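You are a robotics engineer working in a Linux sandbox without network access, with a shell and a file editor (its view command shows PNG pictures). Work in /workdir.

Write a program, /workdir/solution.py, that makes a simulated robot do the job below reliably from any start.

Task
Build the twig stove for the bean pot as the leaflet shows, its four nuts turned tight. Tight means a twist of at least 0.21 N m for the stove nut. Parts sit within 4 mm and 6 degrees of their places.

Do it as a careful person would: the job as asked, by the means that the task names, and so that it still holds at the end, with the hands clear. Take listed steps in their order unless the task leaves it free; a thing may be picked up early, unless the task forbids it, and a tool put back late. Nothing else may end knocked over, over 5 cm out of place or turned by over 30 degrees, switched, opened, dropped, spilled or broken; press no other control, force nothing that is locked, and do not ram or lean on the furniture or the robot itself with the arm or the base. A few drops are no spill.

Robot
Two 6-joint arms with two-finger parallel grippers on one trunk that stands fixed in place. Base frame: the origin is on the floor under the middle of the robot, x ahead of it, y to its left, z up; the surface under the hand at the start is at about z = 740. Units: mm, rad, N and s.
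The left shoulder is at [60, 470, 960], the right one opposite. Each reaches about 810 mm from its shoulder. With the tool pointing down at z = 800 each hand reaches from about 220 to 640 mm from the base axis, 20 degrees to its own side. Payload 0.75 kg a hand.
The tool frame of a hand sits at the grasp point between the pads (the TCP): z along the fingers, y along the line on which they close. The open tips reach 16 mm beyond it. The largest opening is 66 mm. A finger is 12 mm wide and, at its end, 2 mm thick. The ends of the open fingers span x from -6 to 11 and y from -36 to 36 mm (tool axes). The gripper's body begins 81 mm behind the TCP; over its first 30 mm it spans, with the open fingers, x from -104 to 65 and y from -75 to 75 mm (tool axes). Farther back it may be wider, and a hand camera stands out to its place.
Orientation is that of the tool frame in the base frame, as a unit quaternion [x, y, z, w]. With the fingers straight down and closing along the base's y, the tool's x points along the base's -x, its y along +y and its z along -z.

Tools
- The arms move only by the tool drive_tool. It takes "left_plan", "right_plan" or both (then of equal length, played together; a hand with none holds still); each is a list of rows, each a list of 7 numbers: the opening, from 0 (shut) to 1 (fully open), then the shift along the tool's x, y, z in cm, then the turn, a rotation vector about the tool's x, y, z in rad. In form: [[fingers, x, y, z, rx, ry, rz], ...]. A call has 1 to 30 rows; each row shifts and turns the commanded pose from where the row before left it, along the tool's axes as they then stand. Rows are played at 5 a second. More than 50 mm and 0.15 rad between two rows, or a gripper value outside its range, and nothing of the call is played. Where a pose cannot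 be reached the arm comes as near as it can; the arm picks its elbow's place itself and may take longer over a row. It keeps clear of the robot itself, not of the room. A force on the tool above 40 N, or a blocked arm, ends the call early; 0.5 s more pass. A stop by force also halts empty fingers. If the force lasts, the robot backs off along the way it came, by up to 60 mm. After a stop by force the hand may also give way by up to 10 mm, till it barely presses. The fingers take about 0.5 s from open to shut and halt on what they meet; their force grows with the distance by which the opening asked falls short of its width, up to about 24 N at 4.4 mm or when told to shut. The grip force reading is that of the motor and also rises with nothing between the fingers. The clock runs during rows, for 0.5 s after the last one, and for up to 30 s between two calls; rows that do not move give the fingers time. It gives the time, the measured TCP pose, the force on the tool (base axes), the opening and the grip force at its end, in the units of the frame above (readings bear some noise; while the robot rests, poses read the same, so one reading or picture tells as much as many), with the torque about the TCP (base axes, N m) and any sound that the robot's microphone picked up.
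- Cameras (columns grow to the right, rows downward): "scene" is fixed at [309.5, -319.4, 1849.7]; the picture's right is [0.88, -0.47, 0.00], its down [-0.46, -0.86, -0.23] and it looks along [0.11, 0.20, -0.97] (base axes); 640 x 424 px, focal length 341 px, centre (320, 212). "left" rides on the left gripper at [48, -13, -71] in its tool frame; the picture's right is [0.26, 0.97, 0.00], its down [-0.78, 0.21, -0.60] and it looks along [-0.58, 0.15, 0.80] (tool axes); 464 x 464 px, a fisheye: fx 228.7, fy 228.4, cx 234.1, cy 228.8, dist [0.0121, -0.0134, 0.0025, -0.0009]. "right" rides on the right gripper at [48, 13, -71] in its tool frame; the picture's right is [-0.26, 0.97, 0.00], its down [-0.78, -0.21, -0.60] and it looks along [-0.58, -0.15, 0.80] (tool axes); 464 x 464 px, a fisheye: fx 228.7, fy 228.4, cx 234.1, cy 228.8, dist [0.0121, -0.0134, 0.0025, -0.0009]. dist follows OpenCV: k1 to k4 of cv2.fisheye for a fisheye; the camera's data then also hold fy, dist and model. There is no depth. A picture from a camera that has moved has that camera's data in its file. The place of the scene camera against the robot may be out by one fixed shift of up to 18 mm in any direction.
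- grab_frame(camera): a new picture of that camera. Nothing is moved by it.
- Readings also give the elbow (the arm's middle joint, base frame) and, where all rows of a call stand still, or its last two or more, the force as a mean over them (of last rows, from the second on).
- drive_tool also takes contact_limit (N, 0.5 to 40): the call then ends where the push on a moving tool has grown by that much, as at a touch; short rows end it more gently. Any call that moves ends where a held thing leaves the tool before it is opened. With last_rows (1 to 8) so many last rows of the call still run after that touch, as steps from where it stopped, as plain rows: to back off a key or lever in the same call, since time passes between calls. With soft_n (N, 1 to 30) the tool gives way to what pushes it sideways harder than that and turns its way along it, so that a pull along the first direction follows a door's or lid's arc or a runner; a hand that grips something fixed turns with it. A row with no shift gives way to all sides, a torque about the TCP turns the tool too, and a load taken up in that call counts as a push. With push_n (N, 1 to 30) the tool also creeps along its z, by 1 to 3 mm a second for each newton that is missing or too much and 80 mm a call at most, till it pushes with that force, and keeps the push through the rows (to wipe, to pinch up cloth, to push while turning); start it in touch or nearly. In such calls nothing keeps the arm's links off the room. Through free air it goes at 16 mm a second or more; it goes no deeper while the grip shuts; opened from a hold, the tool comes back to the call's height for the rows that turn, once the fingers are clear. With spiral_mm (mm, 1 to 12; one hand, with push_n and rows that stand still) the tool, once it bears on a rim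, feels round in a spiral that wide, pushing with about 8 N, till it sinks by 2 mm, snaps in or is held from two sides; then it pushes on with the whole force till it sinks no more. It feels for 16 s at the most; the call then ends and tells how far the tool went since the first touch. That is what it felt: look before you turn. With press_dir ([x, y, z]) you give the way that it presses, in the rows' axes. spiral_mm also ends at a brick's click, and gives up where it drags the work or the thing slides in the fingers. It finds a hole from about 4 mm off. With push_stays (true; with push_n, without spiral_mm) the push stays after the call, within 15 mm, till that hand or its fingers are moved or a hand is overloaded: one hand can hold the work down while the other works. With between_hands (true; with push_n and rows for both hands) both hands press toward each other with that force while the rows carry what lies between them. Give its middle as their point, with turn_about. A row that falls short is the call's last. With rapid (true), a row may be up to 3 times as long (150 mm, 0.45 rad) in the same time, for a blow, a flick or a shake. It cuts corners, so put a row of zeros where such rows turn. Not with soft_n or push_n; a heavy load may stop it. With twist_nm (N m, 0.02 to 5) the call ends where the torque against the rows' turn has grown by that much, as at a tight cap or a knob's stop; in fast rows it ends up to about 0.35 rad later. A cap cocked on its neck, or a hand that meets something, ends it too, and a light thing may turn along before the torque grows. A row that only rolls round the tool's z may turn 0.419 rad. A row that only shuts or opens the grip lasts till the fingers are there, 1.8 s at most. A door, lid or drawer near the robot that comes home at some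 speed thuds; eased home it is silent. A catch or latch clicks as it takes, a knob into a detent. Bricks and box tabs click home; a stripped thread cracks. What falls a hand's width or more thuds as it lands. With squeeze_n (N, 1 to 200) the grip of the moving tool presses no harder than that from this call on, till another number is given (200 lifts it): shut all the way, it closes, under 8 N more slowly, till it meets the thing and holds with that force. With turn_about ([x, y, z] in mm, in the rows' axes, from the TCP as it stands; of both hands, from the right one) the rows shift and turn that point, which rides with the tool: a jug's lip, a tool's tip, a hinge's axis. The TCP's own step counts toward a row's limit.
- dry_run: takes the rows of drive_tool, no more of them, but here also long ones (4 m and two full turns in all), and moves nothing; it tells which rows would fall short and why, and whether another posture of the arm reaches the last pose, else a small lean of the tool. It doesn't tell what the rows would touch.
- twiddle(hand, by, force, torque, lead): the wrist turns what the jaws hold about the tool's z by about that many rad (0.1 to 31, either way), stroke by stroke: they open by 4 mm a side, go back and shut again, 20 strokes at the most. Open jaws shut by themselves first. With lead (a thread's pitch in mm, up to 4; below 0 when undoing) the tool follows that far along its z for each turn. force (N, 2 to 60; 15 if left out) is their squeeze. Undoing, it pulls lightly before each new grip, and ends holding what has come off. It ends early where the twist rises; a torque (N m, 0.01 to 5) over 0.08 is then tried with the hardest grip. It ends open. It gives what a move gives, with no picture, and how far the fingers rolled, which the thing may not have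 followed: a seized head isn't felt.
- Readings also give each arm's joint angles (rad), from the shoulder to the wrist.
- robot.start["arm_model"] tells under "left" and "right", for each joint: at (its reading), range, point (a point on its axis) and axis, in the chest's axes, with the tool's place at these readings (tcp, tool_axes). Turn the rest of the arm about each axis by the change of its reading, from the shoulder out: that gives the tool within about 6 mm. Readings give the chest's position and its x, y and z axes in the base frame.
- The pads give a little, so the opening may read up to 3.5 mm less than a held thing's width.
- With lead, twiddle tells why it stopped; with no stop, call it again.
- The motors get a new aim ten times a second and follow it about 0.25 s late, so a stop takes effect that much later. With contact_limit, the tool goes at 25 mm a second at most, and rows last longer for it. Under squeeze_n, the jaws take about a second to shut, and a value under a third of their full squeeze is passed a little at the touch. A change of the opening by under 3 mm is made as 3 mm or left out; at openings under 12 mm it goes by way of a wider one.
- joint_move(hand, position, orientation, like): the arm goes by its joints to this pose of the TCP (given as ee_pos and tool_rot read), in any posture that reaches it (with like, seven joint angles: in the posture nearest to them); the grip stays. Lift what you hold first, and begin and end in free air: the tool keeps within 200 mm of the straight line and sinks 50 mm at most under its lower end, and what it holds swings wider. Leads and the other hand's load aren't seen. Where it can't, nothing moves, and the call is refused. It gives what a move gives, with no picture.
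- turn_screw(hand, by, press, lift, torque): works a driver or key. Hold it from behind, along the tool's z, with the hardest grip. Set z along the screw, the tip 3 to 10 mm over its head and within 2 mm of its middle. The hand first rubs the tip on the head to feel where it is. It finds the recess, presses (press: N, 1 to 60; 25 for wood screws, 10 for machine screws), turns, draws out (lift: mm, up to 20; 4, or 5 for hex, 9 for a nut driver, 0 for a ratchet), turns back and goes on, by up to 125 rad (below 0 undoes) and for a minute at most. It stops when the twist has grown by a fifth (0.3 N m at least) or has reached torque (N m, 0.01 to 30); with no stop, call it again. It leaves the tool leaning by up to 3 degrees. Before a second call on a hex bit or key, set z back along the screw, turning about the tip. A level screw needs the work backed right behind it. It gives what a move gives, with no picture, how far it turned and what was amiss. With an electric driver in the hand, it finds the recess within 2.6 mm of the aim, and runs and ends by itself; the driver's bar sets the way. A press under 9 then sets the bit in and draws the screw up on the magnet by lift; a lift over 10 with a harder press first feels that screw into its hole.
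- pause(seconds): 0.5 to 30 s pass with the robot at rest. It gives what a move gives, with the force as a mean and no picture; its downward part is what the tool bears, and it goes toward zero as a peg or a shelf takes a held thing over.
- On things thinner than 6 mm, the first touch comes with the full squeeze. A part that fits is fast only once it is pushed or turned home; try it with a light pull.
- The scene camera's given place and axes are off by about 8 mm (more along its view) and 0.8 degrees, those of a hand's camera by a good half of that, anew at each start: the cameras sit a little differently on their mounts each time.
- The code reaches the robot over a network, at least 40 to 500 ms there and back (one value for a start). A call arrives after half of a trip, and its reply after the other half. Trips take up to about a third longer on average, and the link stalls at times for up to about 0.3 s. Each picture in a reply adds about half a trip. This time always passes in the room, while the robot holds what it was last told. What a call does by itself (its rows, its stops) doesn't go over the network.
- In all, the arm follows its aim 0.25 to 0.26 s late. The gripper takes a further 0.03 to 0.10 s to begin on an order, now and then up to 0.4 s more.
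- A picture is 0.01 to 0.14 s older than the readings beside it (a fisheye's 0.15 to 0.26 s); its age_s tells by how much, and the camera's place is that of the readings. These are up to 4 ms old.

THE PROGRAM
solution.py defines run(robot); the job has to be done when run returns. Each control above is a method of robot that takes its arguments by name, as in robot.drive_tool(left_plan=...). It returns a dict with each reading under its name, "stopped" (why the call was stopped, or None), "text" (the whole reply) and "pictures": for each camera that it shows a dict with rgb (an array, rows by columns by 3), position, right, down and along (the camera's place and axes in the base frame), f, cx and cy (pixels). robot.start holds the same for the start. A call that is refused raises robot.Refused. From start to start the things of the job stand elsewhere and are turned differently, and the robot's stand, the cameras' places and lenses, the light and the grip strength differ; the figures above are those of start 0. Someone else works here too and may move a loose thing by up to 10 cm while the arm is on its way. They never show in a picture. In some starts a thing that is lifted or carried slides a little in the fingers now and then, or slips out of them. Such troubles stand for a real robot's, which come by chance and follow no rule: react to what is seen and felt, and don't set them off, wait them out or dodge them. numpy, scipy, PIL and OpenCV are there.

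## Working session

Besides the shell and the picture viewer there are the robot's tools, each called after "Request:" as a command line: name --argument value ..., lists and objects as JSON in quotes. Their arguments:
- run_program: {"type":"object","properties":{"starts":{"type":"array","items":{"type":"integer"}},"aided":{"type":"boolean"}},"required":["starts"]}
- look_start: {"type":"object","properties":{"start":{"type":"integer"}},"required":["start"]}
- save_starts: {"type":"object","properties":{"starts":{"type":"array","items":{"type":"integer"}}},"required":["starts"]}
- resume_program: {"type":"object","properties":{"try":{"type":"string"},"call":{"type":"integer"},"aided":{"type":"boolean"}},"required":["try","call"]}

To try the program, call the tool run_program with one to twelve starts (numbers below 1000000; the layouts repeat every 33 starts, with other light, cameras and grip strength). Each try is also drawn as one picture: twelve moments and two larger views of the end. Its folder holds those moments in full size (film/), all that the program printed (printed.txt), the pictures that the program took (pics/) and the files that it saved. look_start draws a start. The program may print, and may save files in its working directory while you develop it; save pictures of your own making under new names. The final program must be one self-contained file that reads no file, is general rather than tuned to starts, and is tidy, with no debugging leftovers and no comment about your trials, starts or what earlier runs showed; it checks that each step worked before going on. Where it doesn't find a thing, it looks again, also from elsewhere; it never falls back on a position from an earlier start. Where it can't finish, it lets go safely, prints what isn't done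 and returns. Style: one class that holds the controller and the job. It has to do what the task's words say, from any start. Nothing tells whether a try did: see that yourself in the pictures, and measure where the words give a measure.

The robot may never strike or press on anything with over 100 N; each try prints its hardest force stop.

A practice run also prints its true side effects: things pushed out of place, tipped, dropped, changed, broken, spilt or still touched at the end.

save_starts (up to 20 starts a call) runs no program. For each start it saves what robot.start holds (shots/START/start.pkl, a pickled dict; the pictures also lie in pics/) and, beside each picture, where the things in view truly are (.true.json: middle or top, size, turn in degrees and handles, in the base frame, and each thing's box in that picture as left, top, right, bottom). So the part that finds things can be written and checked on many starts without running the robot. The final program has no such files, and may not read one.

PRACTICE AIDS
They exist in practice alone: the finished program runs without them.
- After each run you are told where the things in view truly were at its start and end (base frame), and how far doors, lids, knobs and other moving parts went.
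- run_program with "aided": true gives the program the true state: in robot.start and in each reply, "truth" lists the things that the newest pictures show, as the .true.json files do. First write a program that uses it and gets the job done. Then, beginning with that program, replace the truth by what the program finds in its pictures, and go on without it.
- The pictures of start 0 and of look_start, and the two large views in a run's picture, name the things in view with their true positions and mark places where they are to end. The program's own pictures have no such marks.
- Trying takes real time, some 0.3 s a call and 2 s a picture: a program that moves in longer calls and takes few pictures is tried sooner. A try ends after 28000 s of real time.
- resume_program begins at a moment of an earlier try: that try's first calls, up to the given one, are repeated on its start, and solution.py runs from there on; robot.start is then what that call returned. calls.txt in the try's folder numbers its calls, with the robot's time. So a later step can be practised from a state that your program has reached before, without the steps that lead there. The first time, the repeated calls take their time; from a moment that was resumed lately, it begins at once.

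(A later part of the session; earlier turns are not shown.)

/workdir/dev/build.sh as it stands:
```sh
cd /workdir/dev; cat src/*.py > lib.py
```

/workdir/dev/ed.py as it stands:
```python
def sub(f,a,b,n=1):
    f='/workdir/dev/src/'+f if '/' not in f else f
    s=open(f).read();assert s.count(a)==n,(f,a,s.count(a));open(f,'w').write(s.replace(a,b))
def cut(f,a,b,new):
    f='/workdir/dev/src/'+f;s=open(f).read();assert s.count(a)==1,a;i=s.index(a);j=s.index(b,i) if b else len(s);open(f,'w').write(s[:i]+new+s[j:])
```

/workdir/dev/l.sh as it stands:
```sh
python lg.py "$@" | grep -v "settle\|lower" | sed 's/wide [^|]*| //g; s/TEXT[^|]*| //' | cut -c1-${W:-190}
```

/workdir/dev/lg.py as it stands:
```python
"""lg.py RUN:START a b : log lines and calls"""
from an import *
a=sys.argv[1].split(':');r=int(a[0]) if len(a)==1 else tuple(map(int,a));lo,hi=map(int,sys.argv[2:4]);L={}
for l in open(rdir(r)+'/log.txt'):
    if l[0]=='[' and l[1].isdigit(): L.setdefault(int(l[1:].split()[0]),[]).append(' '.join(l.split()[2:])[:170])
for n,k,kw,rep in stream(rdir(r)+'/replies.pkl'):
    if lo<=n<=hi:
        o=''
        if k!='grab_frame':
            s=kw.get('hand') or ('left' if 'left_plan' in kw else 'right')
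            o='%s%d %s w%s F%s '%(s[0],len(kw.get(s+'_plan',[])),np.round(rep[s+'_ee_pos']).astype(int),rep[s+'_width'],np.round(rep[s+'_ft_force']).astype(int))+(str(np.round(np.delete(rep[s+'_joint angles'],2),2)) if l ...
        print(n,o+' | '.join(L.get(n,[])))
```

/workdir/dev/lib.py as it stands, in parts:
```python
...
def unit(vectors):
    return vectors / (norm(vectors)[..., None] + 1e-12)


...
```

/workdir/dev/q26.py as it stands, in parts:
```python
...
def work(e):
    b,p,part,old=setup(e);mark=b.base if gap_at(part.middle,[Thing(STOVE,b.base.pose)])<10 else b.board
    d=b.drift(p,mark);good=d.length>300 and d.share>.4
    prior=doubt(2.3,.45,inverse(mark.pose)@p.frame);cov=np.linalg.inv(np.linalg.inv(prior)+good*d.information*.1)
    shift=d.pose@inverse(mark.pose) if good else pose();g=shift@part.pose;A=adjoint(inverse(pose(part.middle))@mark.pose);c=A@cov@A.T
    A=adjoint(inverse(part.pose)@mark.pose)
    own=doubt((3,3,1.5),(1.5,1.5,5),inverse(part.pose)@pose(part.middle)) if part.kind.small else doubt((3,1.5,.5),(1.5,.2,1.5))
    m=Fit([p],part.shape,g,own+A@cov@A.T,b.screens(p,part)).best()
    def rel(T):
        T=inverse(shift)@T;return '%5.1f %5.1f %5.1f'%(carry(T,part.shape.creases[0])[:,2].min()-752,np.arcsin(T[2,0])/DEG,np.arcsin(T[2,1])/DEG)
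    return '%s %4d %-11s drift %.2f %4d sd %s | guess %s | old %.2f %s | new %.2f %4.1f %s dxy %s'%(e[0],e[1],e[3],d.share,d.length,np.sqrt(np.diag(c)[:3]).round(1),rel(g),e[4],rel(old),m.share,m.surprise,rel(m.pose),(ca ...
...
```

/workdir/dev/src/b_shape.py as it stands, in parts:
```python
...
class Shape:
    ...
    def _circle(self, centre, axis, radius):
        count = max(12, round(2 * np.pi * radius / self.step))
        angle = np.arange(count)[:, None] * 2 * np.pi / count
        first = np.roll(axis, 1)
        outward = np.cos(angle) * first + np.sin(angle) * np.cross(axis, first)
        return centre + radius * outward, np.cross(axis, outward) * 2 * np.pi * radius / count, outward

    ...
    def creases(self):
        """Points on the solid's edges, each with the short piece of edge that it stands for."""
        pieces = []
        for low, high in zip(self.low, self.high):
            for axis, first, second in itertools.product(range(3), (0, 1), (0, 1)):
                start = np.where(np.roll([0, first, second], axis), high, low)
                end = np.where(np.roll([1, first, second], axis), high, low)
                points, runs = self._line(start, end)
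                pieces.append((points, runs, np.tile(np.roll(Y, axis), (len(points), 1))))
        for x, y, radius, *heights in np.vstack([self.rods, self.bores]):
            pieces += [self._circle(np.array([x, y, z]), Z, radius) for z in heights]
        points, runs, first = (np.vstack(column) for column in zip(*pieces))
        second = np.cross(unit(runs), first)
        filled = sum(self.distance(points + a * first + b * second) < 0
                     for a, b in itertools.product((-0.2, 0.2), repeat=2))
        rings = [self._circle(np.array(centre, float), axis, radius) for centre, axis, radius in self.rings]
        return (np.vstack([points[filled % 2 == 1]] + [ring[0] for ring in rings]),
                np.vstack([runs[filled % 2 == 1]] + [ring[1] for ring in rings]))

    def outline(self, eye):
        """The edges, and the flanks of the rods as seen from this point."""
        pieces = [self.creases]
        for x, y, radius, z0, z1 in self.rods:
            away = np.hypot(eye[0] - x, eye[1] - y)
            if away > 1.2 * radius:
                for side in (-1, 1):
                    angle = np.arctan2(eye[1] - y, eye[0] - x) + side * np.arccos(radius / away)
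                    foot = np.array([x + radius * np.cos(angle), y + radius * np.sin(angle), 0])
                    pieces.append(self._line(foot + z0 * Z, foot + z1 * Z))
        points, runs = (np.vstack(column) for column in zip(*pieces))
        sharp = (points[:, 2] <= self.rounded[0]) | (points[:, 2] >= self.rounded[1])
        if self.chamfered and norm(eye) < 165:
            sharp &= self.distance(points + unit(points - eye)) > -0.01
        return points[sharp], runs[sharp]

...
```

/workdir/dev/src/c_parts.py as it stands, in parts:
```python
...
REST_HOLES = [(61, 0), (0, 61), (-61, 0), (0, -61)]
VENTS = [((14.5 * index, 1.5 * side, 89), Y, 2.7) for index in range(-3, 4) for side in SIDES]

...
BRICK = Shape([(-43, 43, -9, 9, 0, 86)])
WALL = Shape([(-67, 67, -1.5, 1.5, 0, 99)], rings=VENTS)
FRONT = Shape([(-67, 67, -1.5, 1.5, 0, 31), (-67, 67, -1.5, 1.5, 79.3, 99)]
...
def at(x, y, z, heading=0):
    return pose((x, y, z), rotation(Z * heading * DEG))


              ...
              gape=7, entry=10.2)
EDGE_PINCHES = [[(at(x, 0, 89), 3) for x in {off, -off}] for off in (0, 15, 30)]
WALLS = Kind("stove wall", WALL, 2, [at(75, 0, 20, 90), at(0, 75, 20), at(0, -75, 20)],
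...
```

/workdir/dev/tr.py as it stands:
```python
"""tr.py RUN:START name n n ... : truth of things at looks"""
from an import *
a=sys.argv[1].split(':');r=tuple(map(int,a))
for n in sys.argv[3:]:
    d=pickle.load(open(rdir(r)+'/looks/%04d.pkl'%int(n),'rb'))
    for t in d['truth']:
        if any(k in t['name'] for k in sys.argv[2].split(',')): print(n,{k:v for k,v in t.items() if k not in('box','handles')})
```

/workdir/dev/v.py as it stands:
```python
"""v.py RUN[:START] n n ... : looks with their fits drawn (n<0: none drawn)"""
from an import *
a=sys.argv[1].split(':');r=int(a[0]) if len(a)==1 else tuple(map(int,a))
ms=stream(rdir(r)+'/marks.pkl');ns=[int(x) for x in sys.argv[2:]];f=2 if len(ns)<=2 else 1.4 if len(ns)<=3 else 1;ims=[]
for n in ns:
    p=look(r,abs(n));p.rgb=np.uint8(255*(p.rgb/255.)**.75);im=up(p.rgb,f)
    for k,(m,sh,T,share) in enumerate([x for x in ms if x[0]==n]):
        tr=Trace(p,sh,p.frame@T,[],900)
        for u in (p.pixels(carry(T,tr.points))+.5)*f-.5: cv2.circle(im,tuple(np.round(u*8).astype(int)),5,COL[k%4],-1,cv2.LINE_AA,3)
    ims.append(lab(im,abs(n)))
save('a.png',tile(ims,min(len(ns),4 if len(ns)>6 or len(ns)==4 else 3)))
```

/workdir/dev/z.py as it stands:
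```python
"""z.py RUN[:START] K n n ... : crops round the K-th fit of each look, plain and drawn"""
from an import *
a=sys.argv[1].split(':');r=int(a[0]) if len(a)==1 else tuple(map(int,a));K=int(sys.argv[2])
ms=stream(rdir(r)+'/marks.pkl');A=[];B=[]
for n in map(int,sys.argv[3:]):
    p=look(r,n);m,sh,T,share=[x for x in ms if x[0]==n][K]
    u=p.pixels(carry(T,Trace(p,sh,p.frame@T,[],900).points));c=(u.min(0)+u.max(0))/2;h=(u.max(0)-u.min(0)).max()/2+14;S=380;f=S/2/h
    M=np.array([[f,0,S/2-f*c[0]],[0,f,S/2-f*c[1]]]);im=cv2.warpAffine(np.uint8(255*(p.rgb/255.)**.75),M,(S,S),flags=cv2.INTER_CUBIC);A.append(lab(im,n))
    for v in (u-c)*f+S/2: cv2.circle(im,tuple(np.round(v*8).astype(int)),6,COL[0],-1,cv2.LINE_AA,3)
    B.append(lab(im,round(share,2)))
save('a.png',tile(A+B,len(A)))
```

View /workdir/view/a.png

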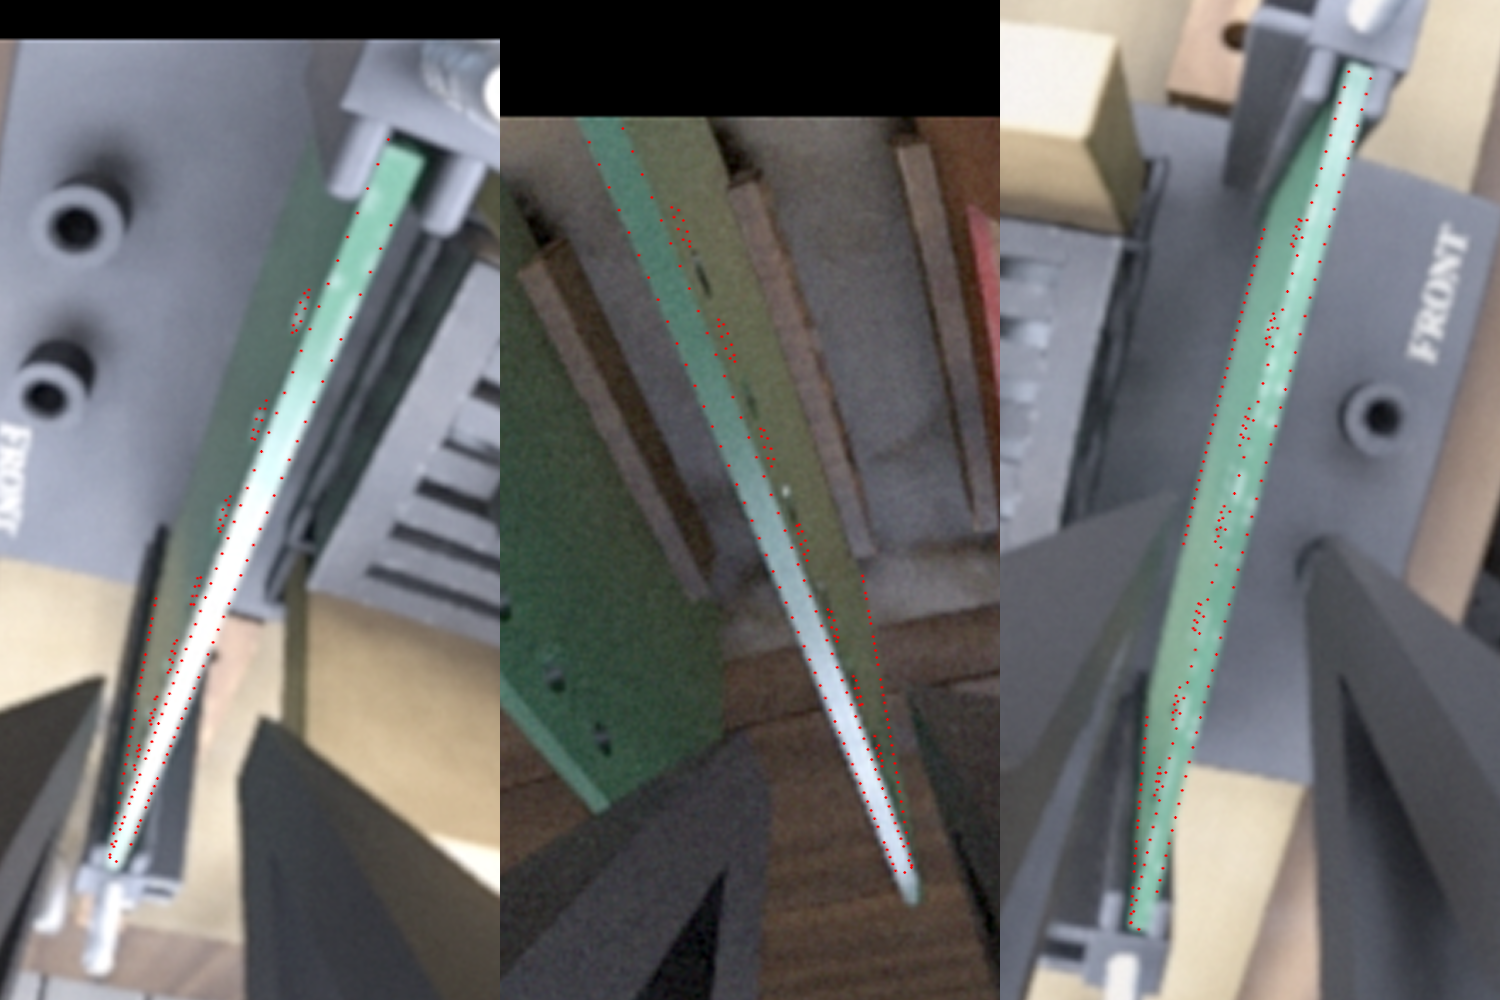

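```bash
cd /workdir/dev; cat > /tmp/e.py <<'E'
from ed import sub,cut
sub('c_parts.py',"1.5 * side, 89","1.3 * side, 89")
sub('c_parts.py',"-1.5, 1.5","-1.3, 1.3",4)
sub('c_parts.py',"(at(x, 0, 89), 3)","(at(x, 0, 89), 2.6)")
sub('b_shape.py',"""        rings = [self._circle(np.array(centre, float), axis, radius) for centre, axis, radius in self.rings]
        return (np.vstack([points[filled % 2 == 1]] + [ring[0] for ring in rings]),
                np.vstack([runs[filled % 2 == 1]] + [ring[1] for ring in rings]))
""","""        return points[filled % 2 == 1], runs[filled % 2 == 1]
""")
sub('b_shape.py',"""        \"\"\"The edges, and the flanks of the rods as seen from this point.\"\"\"
        pieces = [self.creases]
""","""        \"\"\"The edges, the rings that face this point, and the flanks of the rods as seen from it.\"\"\"
        pieces = [self.creases] + [self._circle(centre, axis, radius)[:2] for centre, axis, radius in self.rings
                                   if abs(unit(eye - centre) @ axis) > 0.35]
""")
E
python - < /tmp/e.py; sh build.sh; sed -i 's/doubt((3,1.5,.5),(1.5,.2,1.5))/doubt((2,1,.5),(1.5,.2,1.))/' q26.py; python q26.py wall,front 60 | cut -c1-14,60-170
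```

```text
(49, 37)  210 | guess   0.6   0.1  -2.3 | old 0.55   2.4  -0.7  -1.9 | new 0.53 14.4   2.6  -0.4  -1.8 dxy [-0.1 -0. ]
(49, 37)  239 | guess   0.9   0.3  -2.4 | old 0.53   3.3   0.7  -2.6 | new 0.55 14.8   3.9   0.6  -2.6 dxy [-0.9 -0.2]
(49, 37)  250 | guess   1.1   0.3  -2.1 | old 0.00   2.0   0.6  -2.0 | new 0.62  6.7   2.7   0.2  -2.5 dxy [-0.4 -0. ]
(49, 37)  261 | guess   0.4   0.1  -0.3 | old 0.83   0.0   2.1  -8.3 | new 0.44 19.5   1.4   0.1  -3.6 dxy [-0.8  4.2]
(49, 37)  290 | guess  19.3   0.0   0.0 | old 0.89  25.9  -0.6 -12.3 | new 0.62 30.2  23.2  -0.0   0.4 dxy [-10.6  -5.2]
(49, 37)  330 | guess  30.0   0.4   0.1 | old 0.78  27.9   1.0   8.0 | new 0.64  1.6  30.0   0.5  -0.2 dxy [-3.4 -7.4]
(49, 37)  394 | guess -20.8  41.0  -8.7 | old 0.82 -22.5  40.1 -11.5 | new 0.39 10.9 -19.0  40.5 -12.7 dxy [-4.7 -2.6]
(49, 37)  407 | guess  -5.7  -0.6  -1.7 | old 0.59  -3.6   2.6  -4.7 | new 0.52  7.8  -3.3  -0.5  -2.1 dxy [-2.7  1.8]
(49, 42)  253 | guess  -1.7   0.1  -2.6 | old 0.81  -0.4   0.0  -7.1 | new 0.58  0.8  -1.1   0.0  -1.9 dxy [0.1 4.2]
(49, 42)  284 | guess  -1.5  -0.0  -2.7 | old 0.63  -0.5   1.0  -9.6 | new 0.58 13.7   1.0  -0.1  -3.5 dxy [-0.6  5.6]
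(49, 42)  376 | guess  -1.7   0.1  -2.8 | old 0.83   3.0   1.8  -9.5 | new 0.46  2.6  -2.1   0.2  -1.7 dxy [-3.9  2.4]
(49, 42)  500 | guess  -3.7   2.1  -2.1 | old 0.36  -3.3   2.9  -4.9 | new 0.30  4.3  -4.4   2.2  -3.7 dxy [ 3.3 -2.1]
(49, 42)  509 | guess  -0.5   0.6  -0.3 | old 0.53  -6.2   2.5  -2.4 | new 0.30 12.1  -0.2   0.1  -4.0 dxy [-0.1 -5.7]
(49, 42)  522 | guess   1.3   0.8   4.2 | old 0.31   5.0   0.4   2.2 | new 0.25  2.4   1.3   0.5   3.9 dxy [7.5 0.8]
(49, 42)  531 | guess   4.0   1.6  -4.2 | old 0.44   0.6   1.5  -9.6 | new 0.34  6.7   5.5   1.5  -4.8 dxy [-0.8  6.1]
(49, 43)  253 | guess  -1.1  -0.7  -2.3 | old 0.62   2.4  -0.7  -2.6 | new 0.68 19.4   2.4  -0.6  -2.4 dxy [-0.   0.2]
(49, 43)  279 | guess  -1.3  -0.6  -2.3 | old 0.63   3.4  -0.7  -3.0 | new 0.67  6.8   0.9  -0.3  -2.3 dxy [-0.6 -0.1]
(49, 43)  306 | guess  -1.6  -0.2  -2.4 | old 0.66   1.7  -0.7  -2.6 | new 0.63 18.3   1.0  -0.3  -2.3 dxy [-0.1 -0. ]
(49, 43)  336 | guess  -1.1  -0.1  -2.0 | old 0.63   0.6  -0.6  -2.0 | new 0.62  6.5   0.6  -0.1  -1.8 dxy [-0.2 -0. ]
(49, 51)  198 | guess   1.9   0.3  -2.3 | old 0.76   6.1  -0.9  -5.5 | new 0.68 25.7   5.2   0.4  -5.2 dxy [0.3 0. ]
(49, 51)  226 | guess   2.1   0.3  -2.3 | old 0.89   8.5   1.3  -7.4 | new 0.46  7.7   2.3   0.3  -3.8 dxy [-2.1 -1. ]
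(49, 51)  251 | guess   2.3   0.4  -2.2 | old 0.87   2.6   2.8  -5.9 | new 0.65 16.6   4.4   0.1  -3.3 dxy [-9.7  1.9]
(49, 51)  310 | guess   2.4   0.4  -2.7 | old 0.65   3.0  -0.1  -2.7 | new 0.61  4.6   2.5   0.3  -2.5 dxy [ 0.1 -0. ]
(50, 34)  269 | guess   1.8  -0.0  -2.4 | old 0.59   6.5   0.2  -3.6 | new 0.62 12.1   3.7   0.4  -3.0 dxy [-1.4 -0.1]
(50, 34)  327 | guess   2.0   0.2  -2.6 | old 0.63   2.7   0.1  -3.9 | new 0.68 41.4   5.8   0.5  -4.6 dxy [-1.8  0.4]
(50, 34)  357 | guess   1.9  -0.2  -2.3 | old 0.74   4.4  -0.1  -3.6 | new 0.46 32.2   3.7   0.9  -2.5 dxy [ 3.1 -1.5]
(50, 34)  382 | guess   2.1   0.0  -2.9 | old 0.58   0.3  -0.2  -3.1 | new 0.60 10.7   3.2   0.2  -5.4 dxy [ 1.6 -1.6]
(50, 35)  317 | guess   1.3   0.4  -2.5 | old 0.62  -8.8  -1.4  -3.9 | new 0.73  4.8   3.2   0.3  -2.5 dxy [4.5 3.3]
(50, 35)  346 | guess  20.0   0.2  -0.1 | old 0.42  14.0  -0.1   8.6 | new 0.72  1.3  20.8   0.2  -0.4 dxy [6.3 4.3]
(50, 35)  362 | guess  20.6   0.2   0.1 | old 0.60  28.1   0.2  -0.2 | new 0.67  6.6  22.0   0.2  -0.6 dxy [-0.5 -3. ]
(50, 35)  601 | guess  20.4  -0.2  -0.5 | old 0.89  30.6  -0.9  -9.5 | new 0.66  2.8  19.2  -0.4   0.9 dxy [-3.6 -0.1]
(50, 35)  629 | guess   1.0   0.5  -2.4 | old 0.67  -0.5   1.7  -4.2 | new 0.74 14.1   3.1  -0.1  -5.0 dxy [-0.9 -0.4]
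(50, 35)  656 | guess   1.4   0.2  -2.0 | old 0.79   0.5   0.2  -4.3 | new 0.80 10.1   1.3   0.0  -4.4 dxy [ 0.  -0.1]
(50, 35)  686 | guess   1.2   0.0  -2.5 | old 0.74   0.6   0.5  -5.1 | new 0.78  6.6   1.0   0.2  -5.1 dxy [-0.1 -0.1]
(50, 37)  296 | guess  -0.1  -1.0  -2.3 | old 0.54   2.8  -0.9  -2.3 | new 0.51 19.2   2.6  -1.4  -2.8 dxy [-0.4 -0.4]
(50, 37)  315 | guess  -2.8   1.7  -7.6 | old 0.60   2.5   0.0  -7.8 | new 0.40  6.8  -3.2   1.5 -10.6 dxy [-4.8 -5.8]
(50, 37)  404 | guess   1.6   0.4  -2.3 | old 0.51   0.7  -0.0  -2.6 | new 0.53  5.1   2.7   0.3  -2.6 dxy [-0.   0.4]
(50, 37)  443 | guess   1.9   0.5  -2.1 | old 0.54   3.1   0.9  -3.2 | new 0.57  8.4   3.7   0.7  -3.1 dxy [-0.2  0.1]
(50, 37)  481 | guess -12.1  -0.2  -4.7 | old 0.70 -10.4  -0.8  -9.6 | new 0.63 13.1 -12.3  -0.1  -9.7 dxy [-2.6 -0.2]
(50, 37)  494 | guess  -3.6  -2.4   8.4 | old 0.19  -5.9  -3.4   6.2 | new 0.24  4.1  -4.0  -2.5   5.7 dxy [-1.3 -3.1]
(50, 37)  912 | guess   3.0  -1.6  -3.6 | old 0.46  -3.6  -1.2  -6.2 | new 0.47 30.1   2.4  -1.9  -2.7 dxy [-5.2 -1.5]
(50, 37)  948 | guess  -0.2   0.1   0.1 | old 0.58  -4.4  -3.7  -0.8 | new 0.54  7.4  -1.1  -0.4   3.2 dxy [4.  6.5]
(50, 37)  950 | guess  -2.0  -3.3  -0.3 | old 0.53  -1.5  -2.2   3.9 | new 0.59 53.2  -0.5  -3.1   3.8 dxy [ 1.1 -0. ]
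(50, 37) 1041 | guess  -0.3   0.1  -0.0 | old 0.78   3.7   0.1  -2.9 | new 0.60  2.2  -0.8   0.1   1.5 dxy [-5.1 -7.3]
(50, 42)  256 | guess  -1.0  -0.0  -2.6 | old 0.74   5.1  -0.8  -6.8 | new 0.56 29.8   0.7   0.2  -5.7 dxy [-2.8 -0.1]
(50, 42)  284 | guess  -1.0   0.2  -2.3 | old 0.60   2.8   0.7  -3.7 | new 0.61 24.3   3.0   0.1  -3.5 dxy [1.6 0. ]
(50, 42)  311 | guess  -0.8   0.0  -2.8 | old 0.59   7.1  -0.4  -3.2 | new 0.55 29.8   2.0  -0.6  -2.9 dxy [ 9.1 -0.8]
(50, 42)  334 | guess  -0.5   0.0  -2.1 | old 0.59   1.8   0.1  -2.2 | new 0.54  9.2   1.4   0.2  -2.0 dxy [-0.1  0.1]
(50, 44)  247 | guess  -0.1  -0.1  -2.2 | old 0.68  -1.3  -0.3  -2.0 | new 0.68  0.6  -0.1   0.1  -2.1 dxy [-0.1 -0.2]
(50, 44)  274 | guess   0.1   0.0  -2.1 | old 0.58   0.9   0.3  -3.0 | new 0.64  6.3   2.0   0.2  -2.9 dxy [1.  0.1]
(50, 44)  324 | guess  -0.2  -0.3  -1.7 | old 0.73   0.2   0.4  -1.7 | new 0.71  7.6   0.6   0.1  -2.0 dxy [-0.1 -0.2]
(50, 44)  353 | guess  19.7   0.0  -0.1 | old 0.55  25.0  -1.0  -3.9 | new 0.75  6.5  21.2  -0.0   0.5 dxy [-4.3 -0.5]
(50, 44)  383 | guess  -0.2  -0.1  -2.7 | old 0.68  -1.6  -0.4  -4.0 | new 0.69  2.6  -0.2  -0.1  -3.9 dxy [-0.4 -0.1]
```

```bash
cd /workdir/dev; python q26.py nut,rest,bar 200 > /tmp/o.txt; wc -l /tmp/o.txt; python - <<'E'
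import re
for l in open('/tmp/o.txt'):
    p=l.split('|');g=float(p[1].split()[1]);o=p[2].split();n=p[3].split()
    bad=lambda z:min(abs(z),abs(z+12),abs(z-2))>2.6
    if bad(g) or bad(float(o[2])) or bad(float(n[3])) or float(o[1])<.55 or float(n[1])<.55: print(l[:42],'|'.join(p[1:]).rstrip())
E
```

```text
84 /tmp/o.txt
(49, 34)   66 twig bar    drift 0.65  908   guess  20.5   1.6 -14.2 | old 0.63  15.5   4.3 -13.2 | new 0.63  9.4  15.9   4.2 -14.0 dxy [ 0.2 -0. ]
(49, 35)   59 stove nut   drift 0.94  519   guess  -0.3   0.0  90.0 | old 0.52   0.4  -0.1  89.9 | new 0.57  0.2   0.4  -0.0  89.6 dxy [ 0.1 -0.1]
(50, 34)  503 stove nut   drift 0.85  613   guess -14.7 -15.6  27.6 | old 0.71  -7.9 -14.0  24.4 | new 0.71 14.9  -7.8 -14.1  24.8 dxy [ 0.1 -0.1]
(50, 35)  948 stove nut   drift 0.90  491   guess   0.7  -0.0  89.2 | old 0.52   0.8  -0.1  89.7 | new 0.53  0.6   0.9   0.0  89.7 dxy [0. 0.]
(50, 35) 1106 pot rest    drift 0.67 1492   guess -12.1  16.1  72.9 | old 0.54  -9.2  15.8  74.2 | new 0.56 11.6  -9.2  16.3  73.7 dxy [-0. -0.]
(50, 35) 1128 pot rest    drift 0.52 2009   guess  -0.3  -0.1  89.9 | old 0.53   0.2   0.7  89.0 | new 0.53  0.4   0.3  -0.1  89.3 dxy [-0.  0.]
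(50, 35) 1131 pot rest    drift 0.50 2756   guess   1.6  -0.0  89.7 | old 0.56  -1.4  -0.6  88.7 | new 0.54  3.5  -1.2  -0.2  89.1 dxy [0. 0.]
(50, 35) 1152 twig bar    drift 0.70 2255   guess -12.0 -15.9   0.8 | old 0.68  -6.7  -2.0  -1.1 | new 0.19  9.6 -11.6 -15.3  -0.2 dxy [11. 15.]
(50, 35) 1162 twig bar    drift 0.80  837   guess  -1.0   0.9  89.0 | old 0.64  -9.2   0.8  87.3 | new 0.68 30.9  -3.3  -1.6  82.1 dxy [3.5 3.4]
(50, 35) 1194 twig bar    drift 0.54 2469   guess   3.4   0.0  89.7 | old 0.66   6.1  -1.9  87.5 | new 0.56  6.5   6.0   0.8  87.6 dxy [ 6.4 -6.7]
(50, 35) 1213 twig bar    drift 0.62 2134   guess  -0.2   0.1  89.9 | old 0.67  -4.7  -3.6  85.8 | new 0.71 21.1  -4.1  -4.7  83.4 dxy [-0.  -0.9]
(50, 35) 1215 twig bar    drift 0.62 1498   guess  -2.3  -3.1  86.3 | old 0.69  -6.6  -5.9  83.9 | new 0.71  4.1  -0.9  -0.3  86.6 dxy [ 1.1 -0.8]
(50, 35) 1234 twig bar    drift 0.67 1608   guess  -0.3   0.1  89.9 | old 0.87  -5.7  -0.7  88.8 | new 0.65 20.6  -2.2  -3.1  83.3 dxy [ 1.5 -1.4]
(50, 35) 1243 twig bar    drift 0.56 1885   guess  -6.2   2.9   1.3 | old 0.79 -25.2  -1.5   2.8 | new 0.30  9.9  -4.3   0.9   2.0 dxy [-11.5 -11. ]
(50, 42)   60 stove nut   drift 0.60  473   guess -12.0   5.8  25.4 | old 0.64  -7.6   5.8  25.4 | new 0.65  3.9  -7.6   5.4  24.8 dxy [0. 0.]
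(50, 44)   40 pot rest    drift 0.67 3993   guess  18.3  -6.1  83.9 | old 0.39  13.1  -5.8  84.2 | new 0.34  0.4  18.6  -6.1  83.8 dxy [-2.5  1.2]
(50, 44)   55 pot rest    drift 0.66 3846   guess  23.1   0.8  87.7 | old 0.52  29.3   0.8  83.8 | new 0.45 20.1  22.2   0.6  81.8 dxy [ 5.9 -0.2]
(50, 44)   71 pot rest    drift 0.68 3084   guess  15.8  -3.7  86.3 | old 0.37  15.0  -3.3  85.7 | new 0.34  8.3  17.9  -3.6  86.3 dxy [-0.4  5.7]
(50, 44)  703 pot rest    drift 0.90  547   guess  -0.4  -0.3  -0.2 | old 0.60   4.7  -0.9   1.3 | new 0.60  6.3   3.3  -0.4   1.6 dxy [-0.2 -0. ]
(50, 44)  775 pot rest    drift 0.60 2625   guess -11.6  -2.7  87.3 | old 0.69  -7.9  -2.6  87.4 | new 0.68  4.3  -8.2  -2.8  87.1 dxy [0.  0.1]
(50, 44)  821 twig bar    drift 0.49 3083   guess -13.5   9.9  59.6 | old 0.75 -15.4   8.8  57.9 | new 0.75 10.3 -15.3   8.7  58.0 dxy [ 0. -0.]
(50, 61)   52 stove nut   drift 0.82  522   guess   0.2   1.5   0.3 | old 0.19 -12.2   1.3  -3.6 | new 0.06  0.8   0.7   1.6   0.4 dxy [16.6 13.8]
(50, 61)   90 stove nut   drift 0.75  440   guess  -2.9   2.6  -0.7 | old 0.77   1.3   5.7  -1.4 | new 0.73 16.3   3.2   0.8   2.2 dxy [-0.9  0.6]
```

```bash
cd /workdir/dev; python z.py 50:35 -1 1162 1194 1213 1215 1252; cp /workdir/view/a.png /workdir/view/b.png; python v.py 50:44 40 55 71; python tr.py 50:44 "pot rest" 40; python tr.py 50:61 "stove nut" 52 59;  W=200 sh l.sh 50:44 38 110 | grep "\*\|again\|SETB\|gripped" | sed 's/drift[^|]*| //g'; W=200 sh l.sh 50:61 38 62 | sed 's/drift[^|]*| //g'
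```

```text
40 {'name': 'pot rest', 'centre': [232.0, 11.0, 774.0], 'size': [19.0, 19.0, 45.0], 'yaw': 125.0, 'tilt': 0, 'foot_top_z': [752.0, 797.0]}
40 {'name': 'pot rest', 'centre': [245.0, -451.0, 762.0], 'size': [19.0, 19.0, 45.0], 'yaw': 6.0, 'tilt': 0, 'foot_top_z': [740.0, 785.0]}
40 {'name': 'pot rest', 'centre': [263.0, -65.0, 774.0], 'size': [19.0, 19.0, 45.0], 'yaw': 174.0, 'tilt': 0, 'foot_top_z': [752.0, 797.0]}
40 {'name': 'pot rest', 'centre': [400.0, -456.0, 749.0], 'size': [19.0, 19.0, 45.0], 'yaw': 179.0, 'tilt': 90, 'foot_top_z': [738.0, 760.0]}
38 r13 [ 354 -452  965] w66.0 F[7 1 0] CHECKPOINT surveyed | * calibrated 37 [2 6 6] | * search 0 [] [] | CHECKPOINT searched | * move pot rest 6.17 right 44
40 again pot rest 0.39 184.0 4.32 [ 1. -4.9 -0.4 0.5 -0.2 -0. ] | SETBACK the pot rest is not where it was
48 * base 0.56 7364.74 [ 0.6 0.2 -1.3 0.2 -0.1 0.1]
53 * found pot rest 0.51 286.0 [0.7 6.1 0.3 1.5 0.9 6.9] | in seat 0.0 0.0 0.0 | * move pot rest 5.63 right 44
55 again pot rest 0.52 274.03 26.32 [-2.2 9.6 11.5 4.3 -0.8 0. ] | SETBACK the pot rest has moved
63 * base 0.58 7185.99 [ 0.1 -0.2 -0.2 0. -0.2 0. ]
68 * found pot rest 0.48 300.0 [ 2.2 -11. -9.4 -7.2 1.2 19.7] | in seat 0.0 0.0 0.0 | * search 0 [] [[388.0, 108.0, 761.0]] | * move pot rest 6.86
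71 again pot rest 0.37 196.0 10.36 [ 3.1 -1.1 -10. -2.8 0.1 -0. ] | SETBACK the pot rest is not where it was
79 * base 0.61 7295.31 [ 0.2 1.2 0.8 -0.2 0.2 -0. ]
84 * found pot rest 0.0 0.0 [0. 0. 0. 0. 0. 0.] | in seat 0.0 0.0 0.0 | * search 0 ['pot rest'] [[476.0, -53.0, 784.0], [216.0, -15.0, 760.0]]
95 * search 1 ['pot rest'] [[455.0, -432.0, 745.0], [400.0, -459.0, 745.0]]
105 * search 2 [] [] | CHECKPOINT drawn | * move ash pan 1.1 left 1
108 again ash pan 0.87 1033.0 2.42 [ 1. -0.7 -1.4 1. 1. 0.6]
38 r13 [ 355 -455  964] w66.0 F[8 1 1] CHECKPOINT surveyed | * calibrated 37 [ 4 6 11] | * search 0 ['pot rest'] [[662.0, -121.0, 774.0], [610.0, 77.0, 780.0]]
39 r23 [ 632 -162  887] w66.0 F[-12  -5   1] 
40 drift 0.73 1501.71 2.0 [-2.3 2. -0.2 0.1 -0.1 0.3]
41 r22 [ 358 -452  962] w66.0 F[8 0 0] 
42 l15 [575 121 889] w66.0 F[-8  6  1] 
43 drift 0.67 190.09 2.38 [-0. -1.4 -2.9 -0.1 -0. -0.2]
44 l13 [356 448 966] w66.0 F[ 8 -1  0] 
45 r14 [ 569 -165  882] w66.0 F[-10  -6   0] 
46 drift 0.6 1114.37 2.55 [-2.2 -1.2 -3.4 -0.4 0.4 0.2]
47 r13 [ 359 -451  962] w66.0 F[8 2 0] 
48 l25 [657 157 903] w66.0 F[-14   6   0] 
49 * search 1 [] [] | CHECKPOINT searched | * move stove nut 4.58 left 34
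50 l30 [467  87 948] w45.0 F[10 -6 -1] 
51 l22 [378  94 802] w45.0 F[ 1 -1  3] 
52 again stove nut 0.19 232.0 6.99 [-15.7 -15.4 -10.3 -4.6 0.2 -2.6] | SETBACK the stove nut is not where it was
53 l3 [378  94 801] w45.0 F[0 0 2] 
54 l9 [376  93 841] w45.0 F[ 1  0 -6] 
55 l0 [377  92 842] w45.0 F[ 2 -2 -6] 
56 l18 [379 104 841] w66.0 F[-7  5 -1] 
57 drift 0.7 1142.67 1.17 [-0.5 -1. 0.8 -0.2 0.3 -0.1]
58 l16 [383 104 841] w66.0 F[-7  6  0] 
59 * found stove nut 0.33 332.0 [-21.3 -10.6 3.2 60.7 58.7 73.7] | in seat 0.0 0.0 0.0 | * search 0 [] [] | * move pot rest 0.31 right 44
60 l16 [356 448 966] w66.0 F[8 0 0] 
61 r30 [408 -30 838] w39.0 F[-7 -8  1] 
62 r4 [389   0 824] w39.0 F[-8 -9  2] 
```

View /workdir/view/b.png

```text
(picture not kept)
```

View /workdir/view/a.png

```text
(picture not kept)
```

```bash
cd /workdir/dev; python lg.py 50:34 208 216 j | cut -c1-230; W=170 sh l.sh 50:34 700 790 | grep "stroke\|SETB\|seated" | sed 's/drift[^|]*| //g' | cut -c1-150| awk 'NR<6||NR%4==0||/SETB|seated/'; python v.py 50:61 52 57 59
```

```text
208 hold 17.7 0.78 624 1.0 [ 1. -0.2 -1.6 -0. 1. -0.5] | put 5.41
209 r25 [464  42 868] w17.7 F[ -7 -15  -3] [ 1.08  1.14  0.45 -0.62  1.33 -2.01]CHECKPOINT hover | joints [ 1.08 1.14 0.45 -0.62 1.33 -2.01]
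210 hold 17.7 0.84 625 0.73 [ 0.9 -0.1 -2. -0.2 1.4 -0.4] | drift 0.68 1956.38 5.66 [ 4. 2.9 1. -0.1 -0.8 -0.1]
211 r6 [467  43 867] w17.7 F[2 3 0] [ 1.08  1.16  0.4  -0.63  1.34 -2.01]settle [0.24 1.4 3.91]
212 r5 [468  44 858] w17.7 F[ 7 10 -3] [ 1.08  1.22  0.33 -0.62  1.37 -2.03]settle [-0.22 0.67 12.31]
213 r5 [462  43 857] w17.7 F[ 4  6 -1] [ 1.08  1.2   0.35 -0.62  1.38 -2.03]settle [ 6.34 2.76 14.11]
214 r7 [459  34 850] w19.1 F[-2 -4  0] [ 1.08  1.24  0.29 -0.61  1.45 -2.06]settle [11.66 15.91 20.72]
215 hold 19.1 0.64 600 29.14 [ 1.4 1.5 -5.2 2.1 -0.8 0.1] | drift 0.69 2199.04 29.51 [ 3.1 -3.2 -6.2 -1.8 -0.3 0.1] | SETBACK a straight move would leave the arm's reach
216 r8 [459  33 861] w20.2 F[ 2 -1  5] [ 1.08  1.19  0.36 -0.62  1.43 -2.02]
700 r11 [532 -92 901] w26.0 F[ -8 -10  -1] stroked 0 11 26.0 [ 0.35 -0.04 0.13]
702 r11 [532 -92 902] w26.0 F[-5 -9 -2] stroked 0 11 26.0 [ 0.35 -0.03 0.11]
704 r11 [532 -92 901] w26.0 F[-8 -9 -2] stroked 0 11 26.0 [ 0.45 -0.06 0.12]
706 r11 [532 -91 901] w26.0 F[ -9 -12  -2] stroked 0 11 26.0 [ 0.48 -0.04 0.11]
708 r11 [531 -91 901] w26.0 F[-10 -12  -1] stroked 0 11 26.0 [0.36 0.06 0.15]
714 r11 [532 -92 901] w26.0 F[ -9 -12  -2] stroked 0 11 26.0 [ 0.41 -0.06 0.4 ]
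723 r11 [533 -92 904] w26.7 F[ -9 -12  -1] stroked 0 11 26.7 [ 0.11 -0.14 0.2 ]
731 r11 [524 -91 887] w26.7 F[-8 -6 -2] stroked 1 2 26.7 [ 0.07 -0.15 -0.05]
735 r10 [526 -94 887] w41.9 F[-12  -8  -1] back [-0.84 0.16 1.05] | SETBACK the nut does not get tight
748 * seated stove nut 0.81 1.51 [ 0.4 0.2 -0.3 0.5 0.1 0.1]
757 r10 [523 -94 888] w26.5 F[-10  -7  -1] stroked 1 2 26.5 [-0.08 -0.16 -0.03]
767 r10 [523 -94 889] w26.2 F[-6 -5 -3] stroked 1 2 26.2 [ 0. -0.15 -0.04]
774 * seated stove nut 0.82 1.33 [-0.3 -0.2 -0.1 0.5 0.2 -0.1] | CHECKPOINT fitted stove nut | * move pot rest 0.05 r
```

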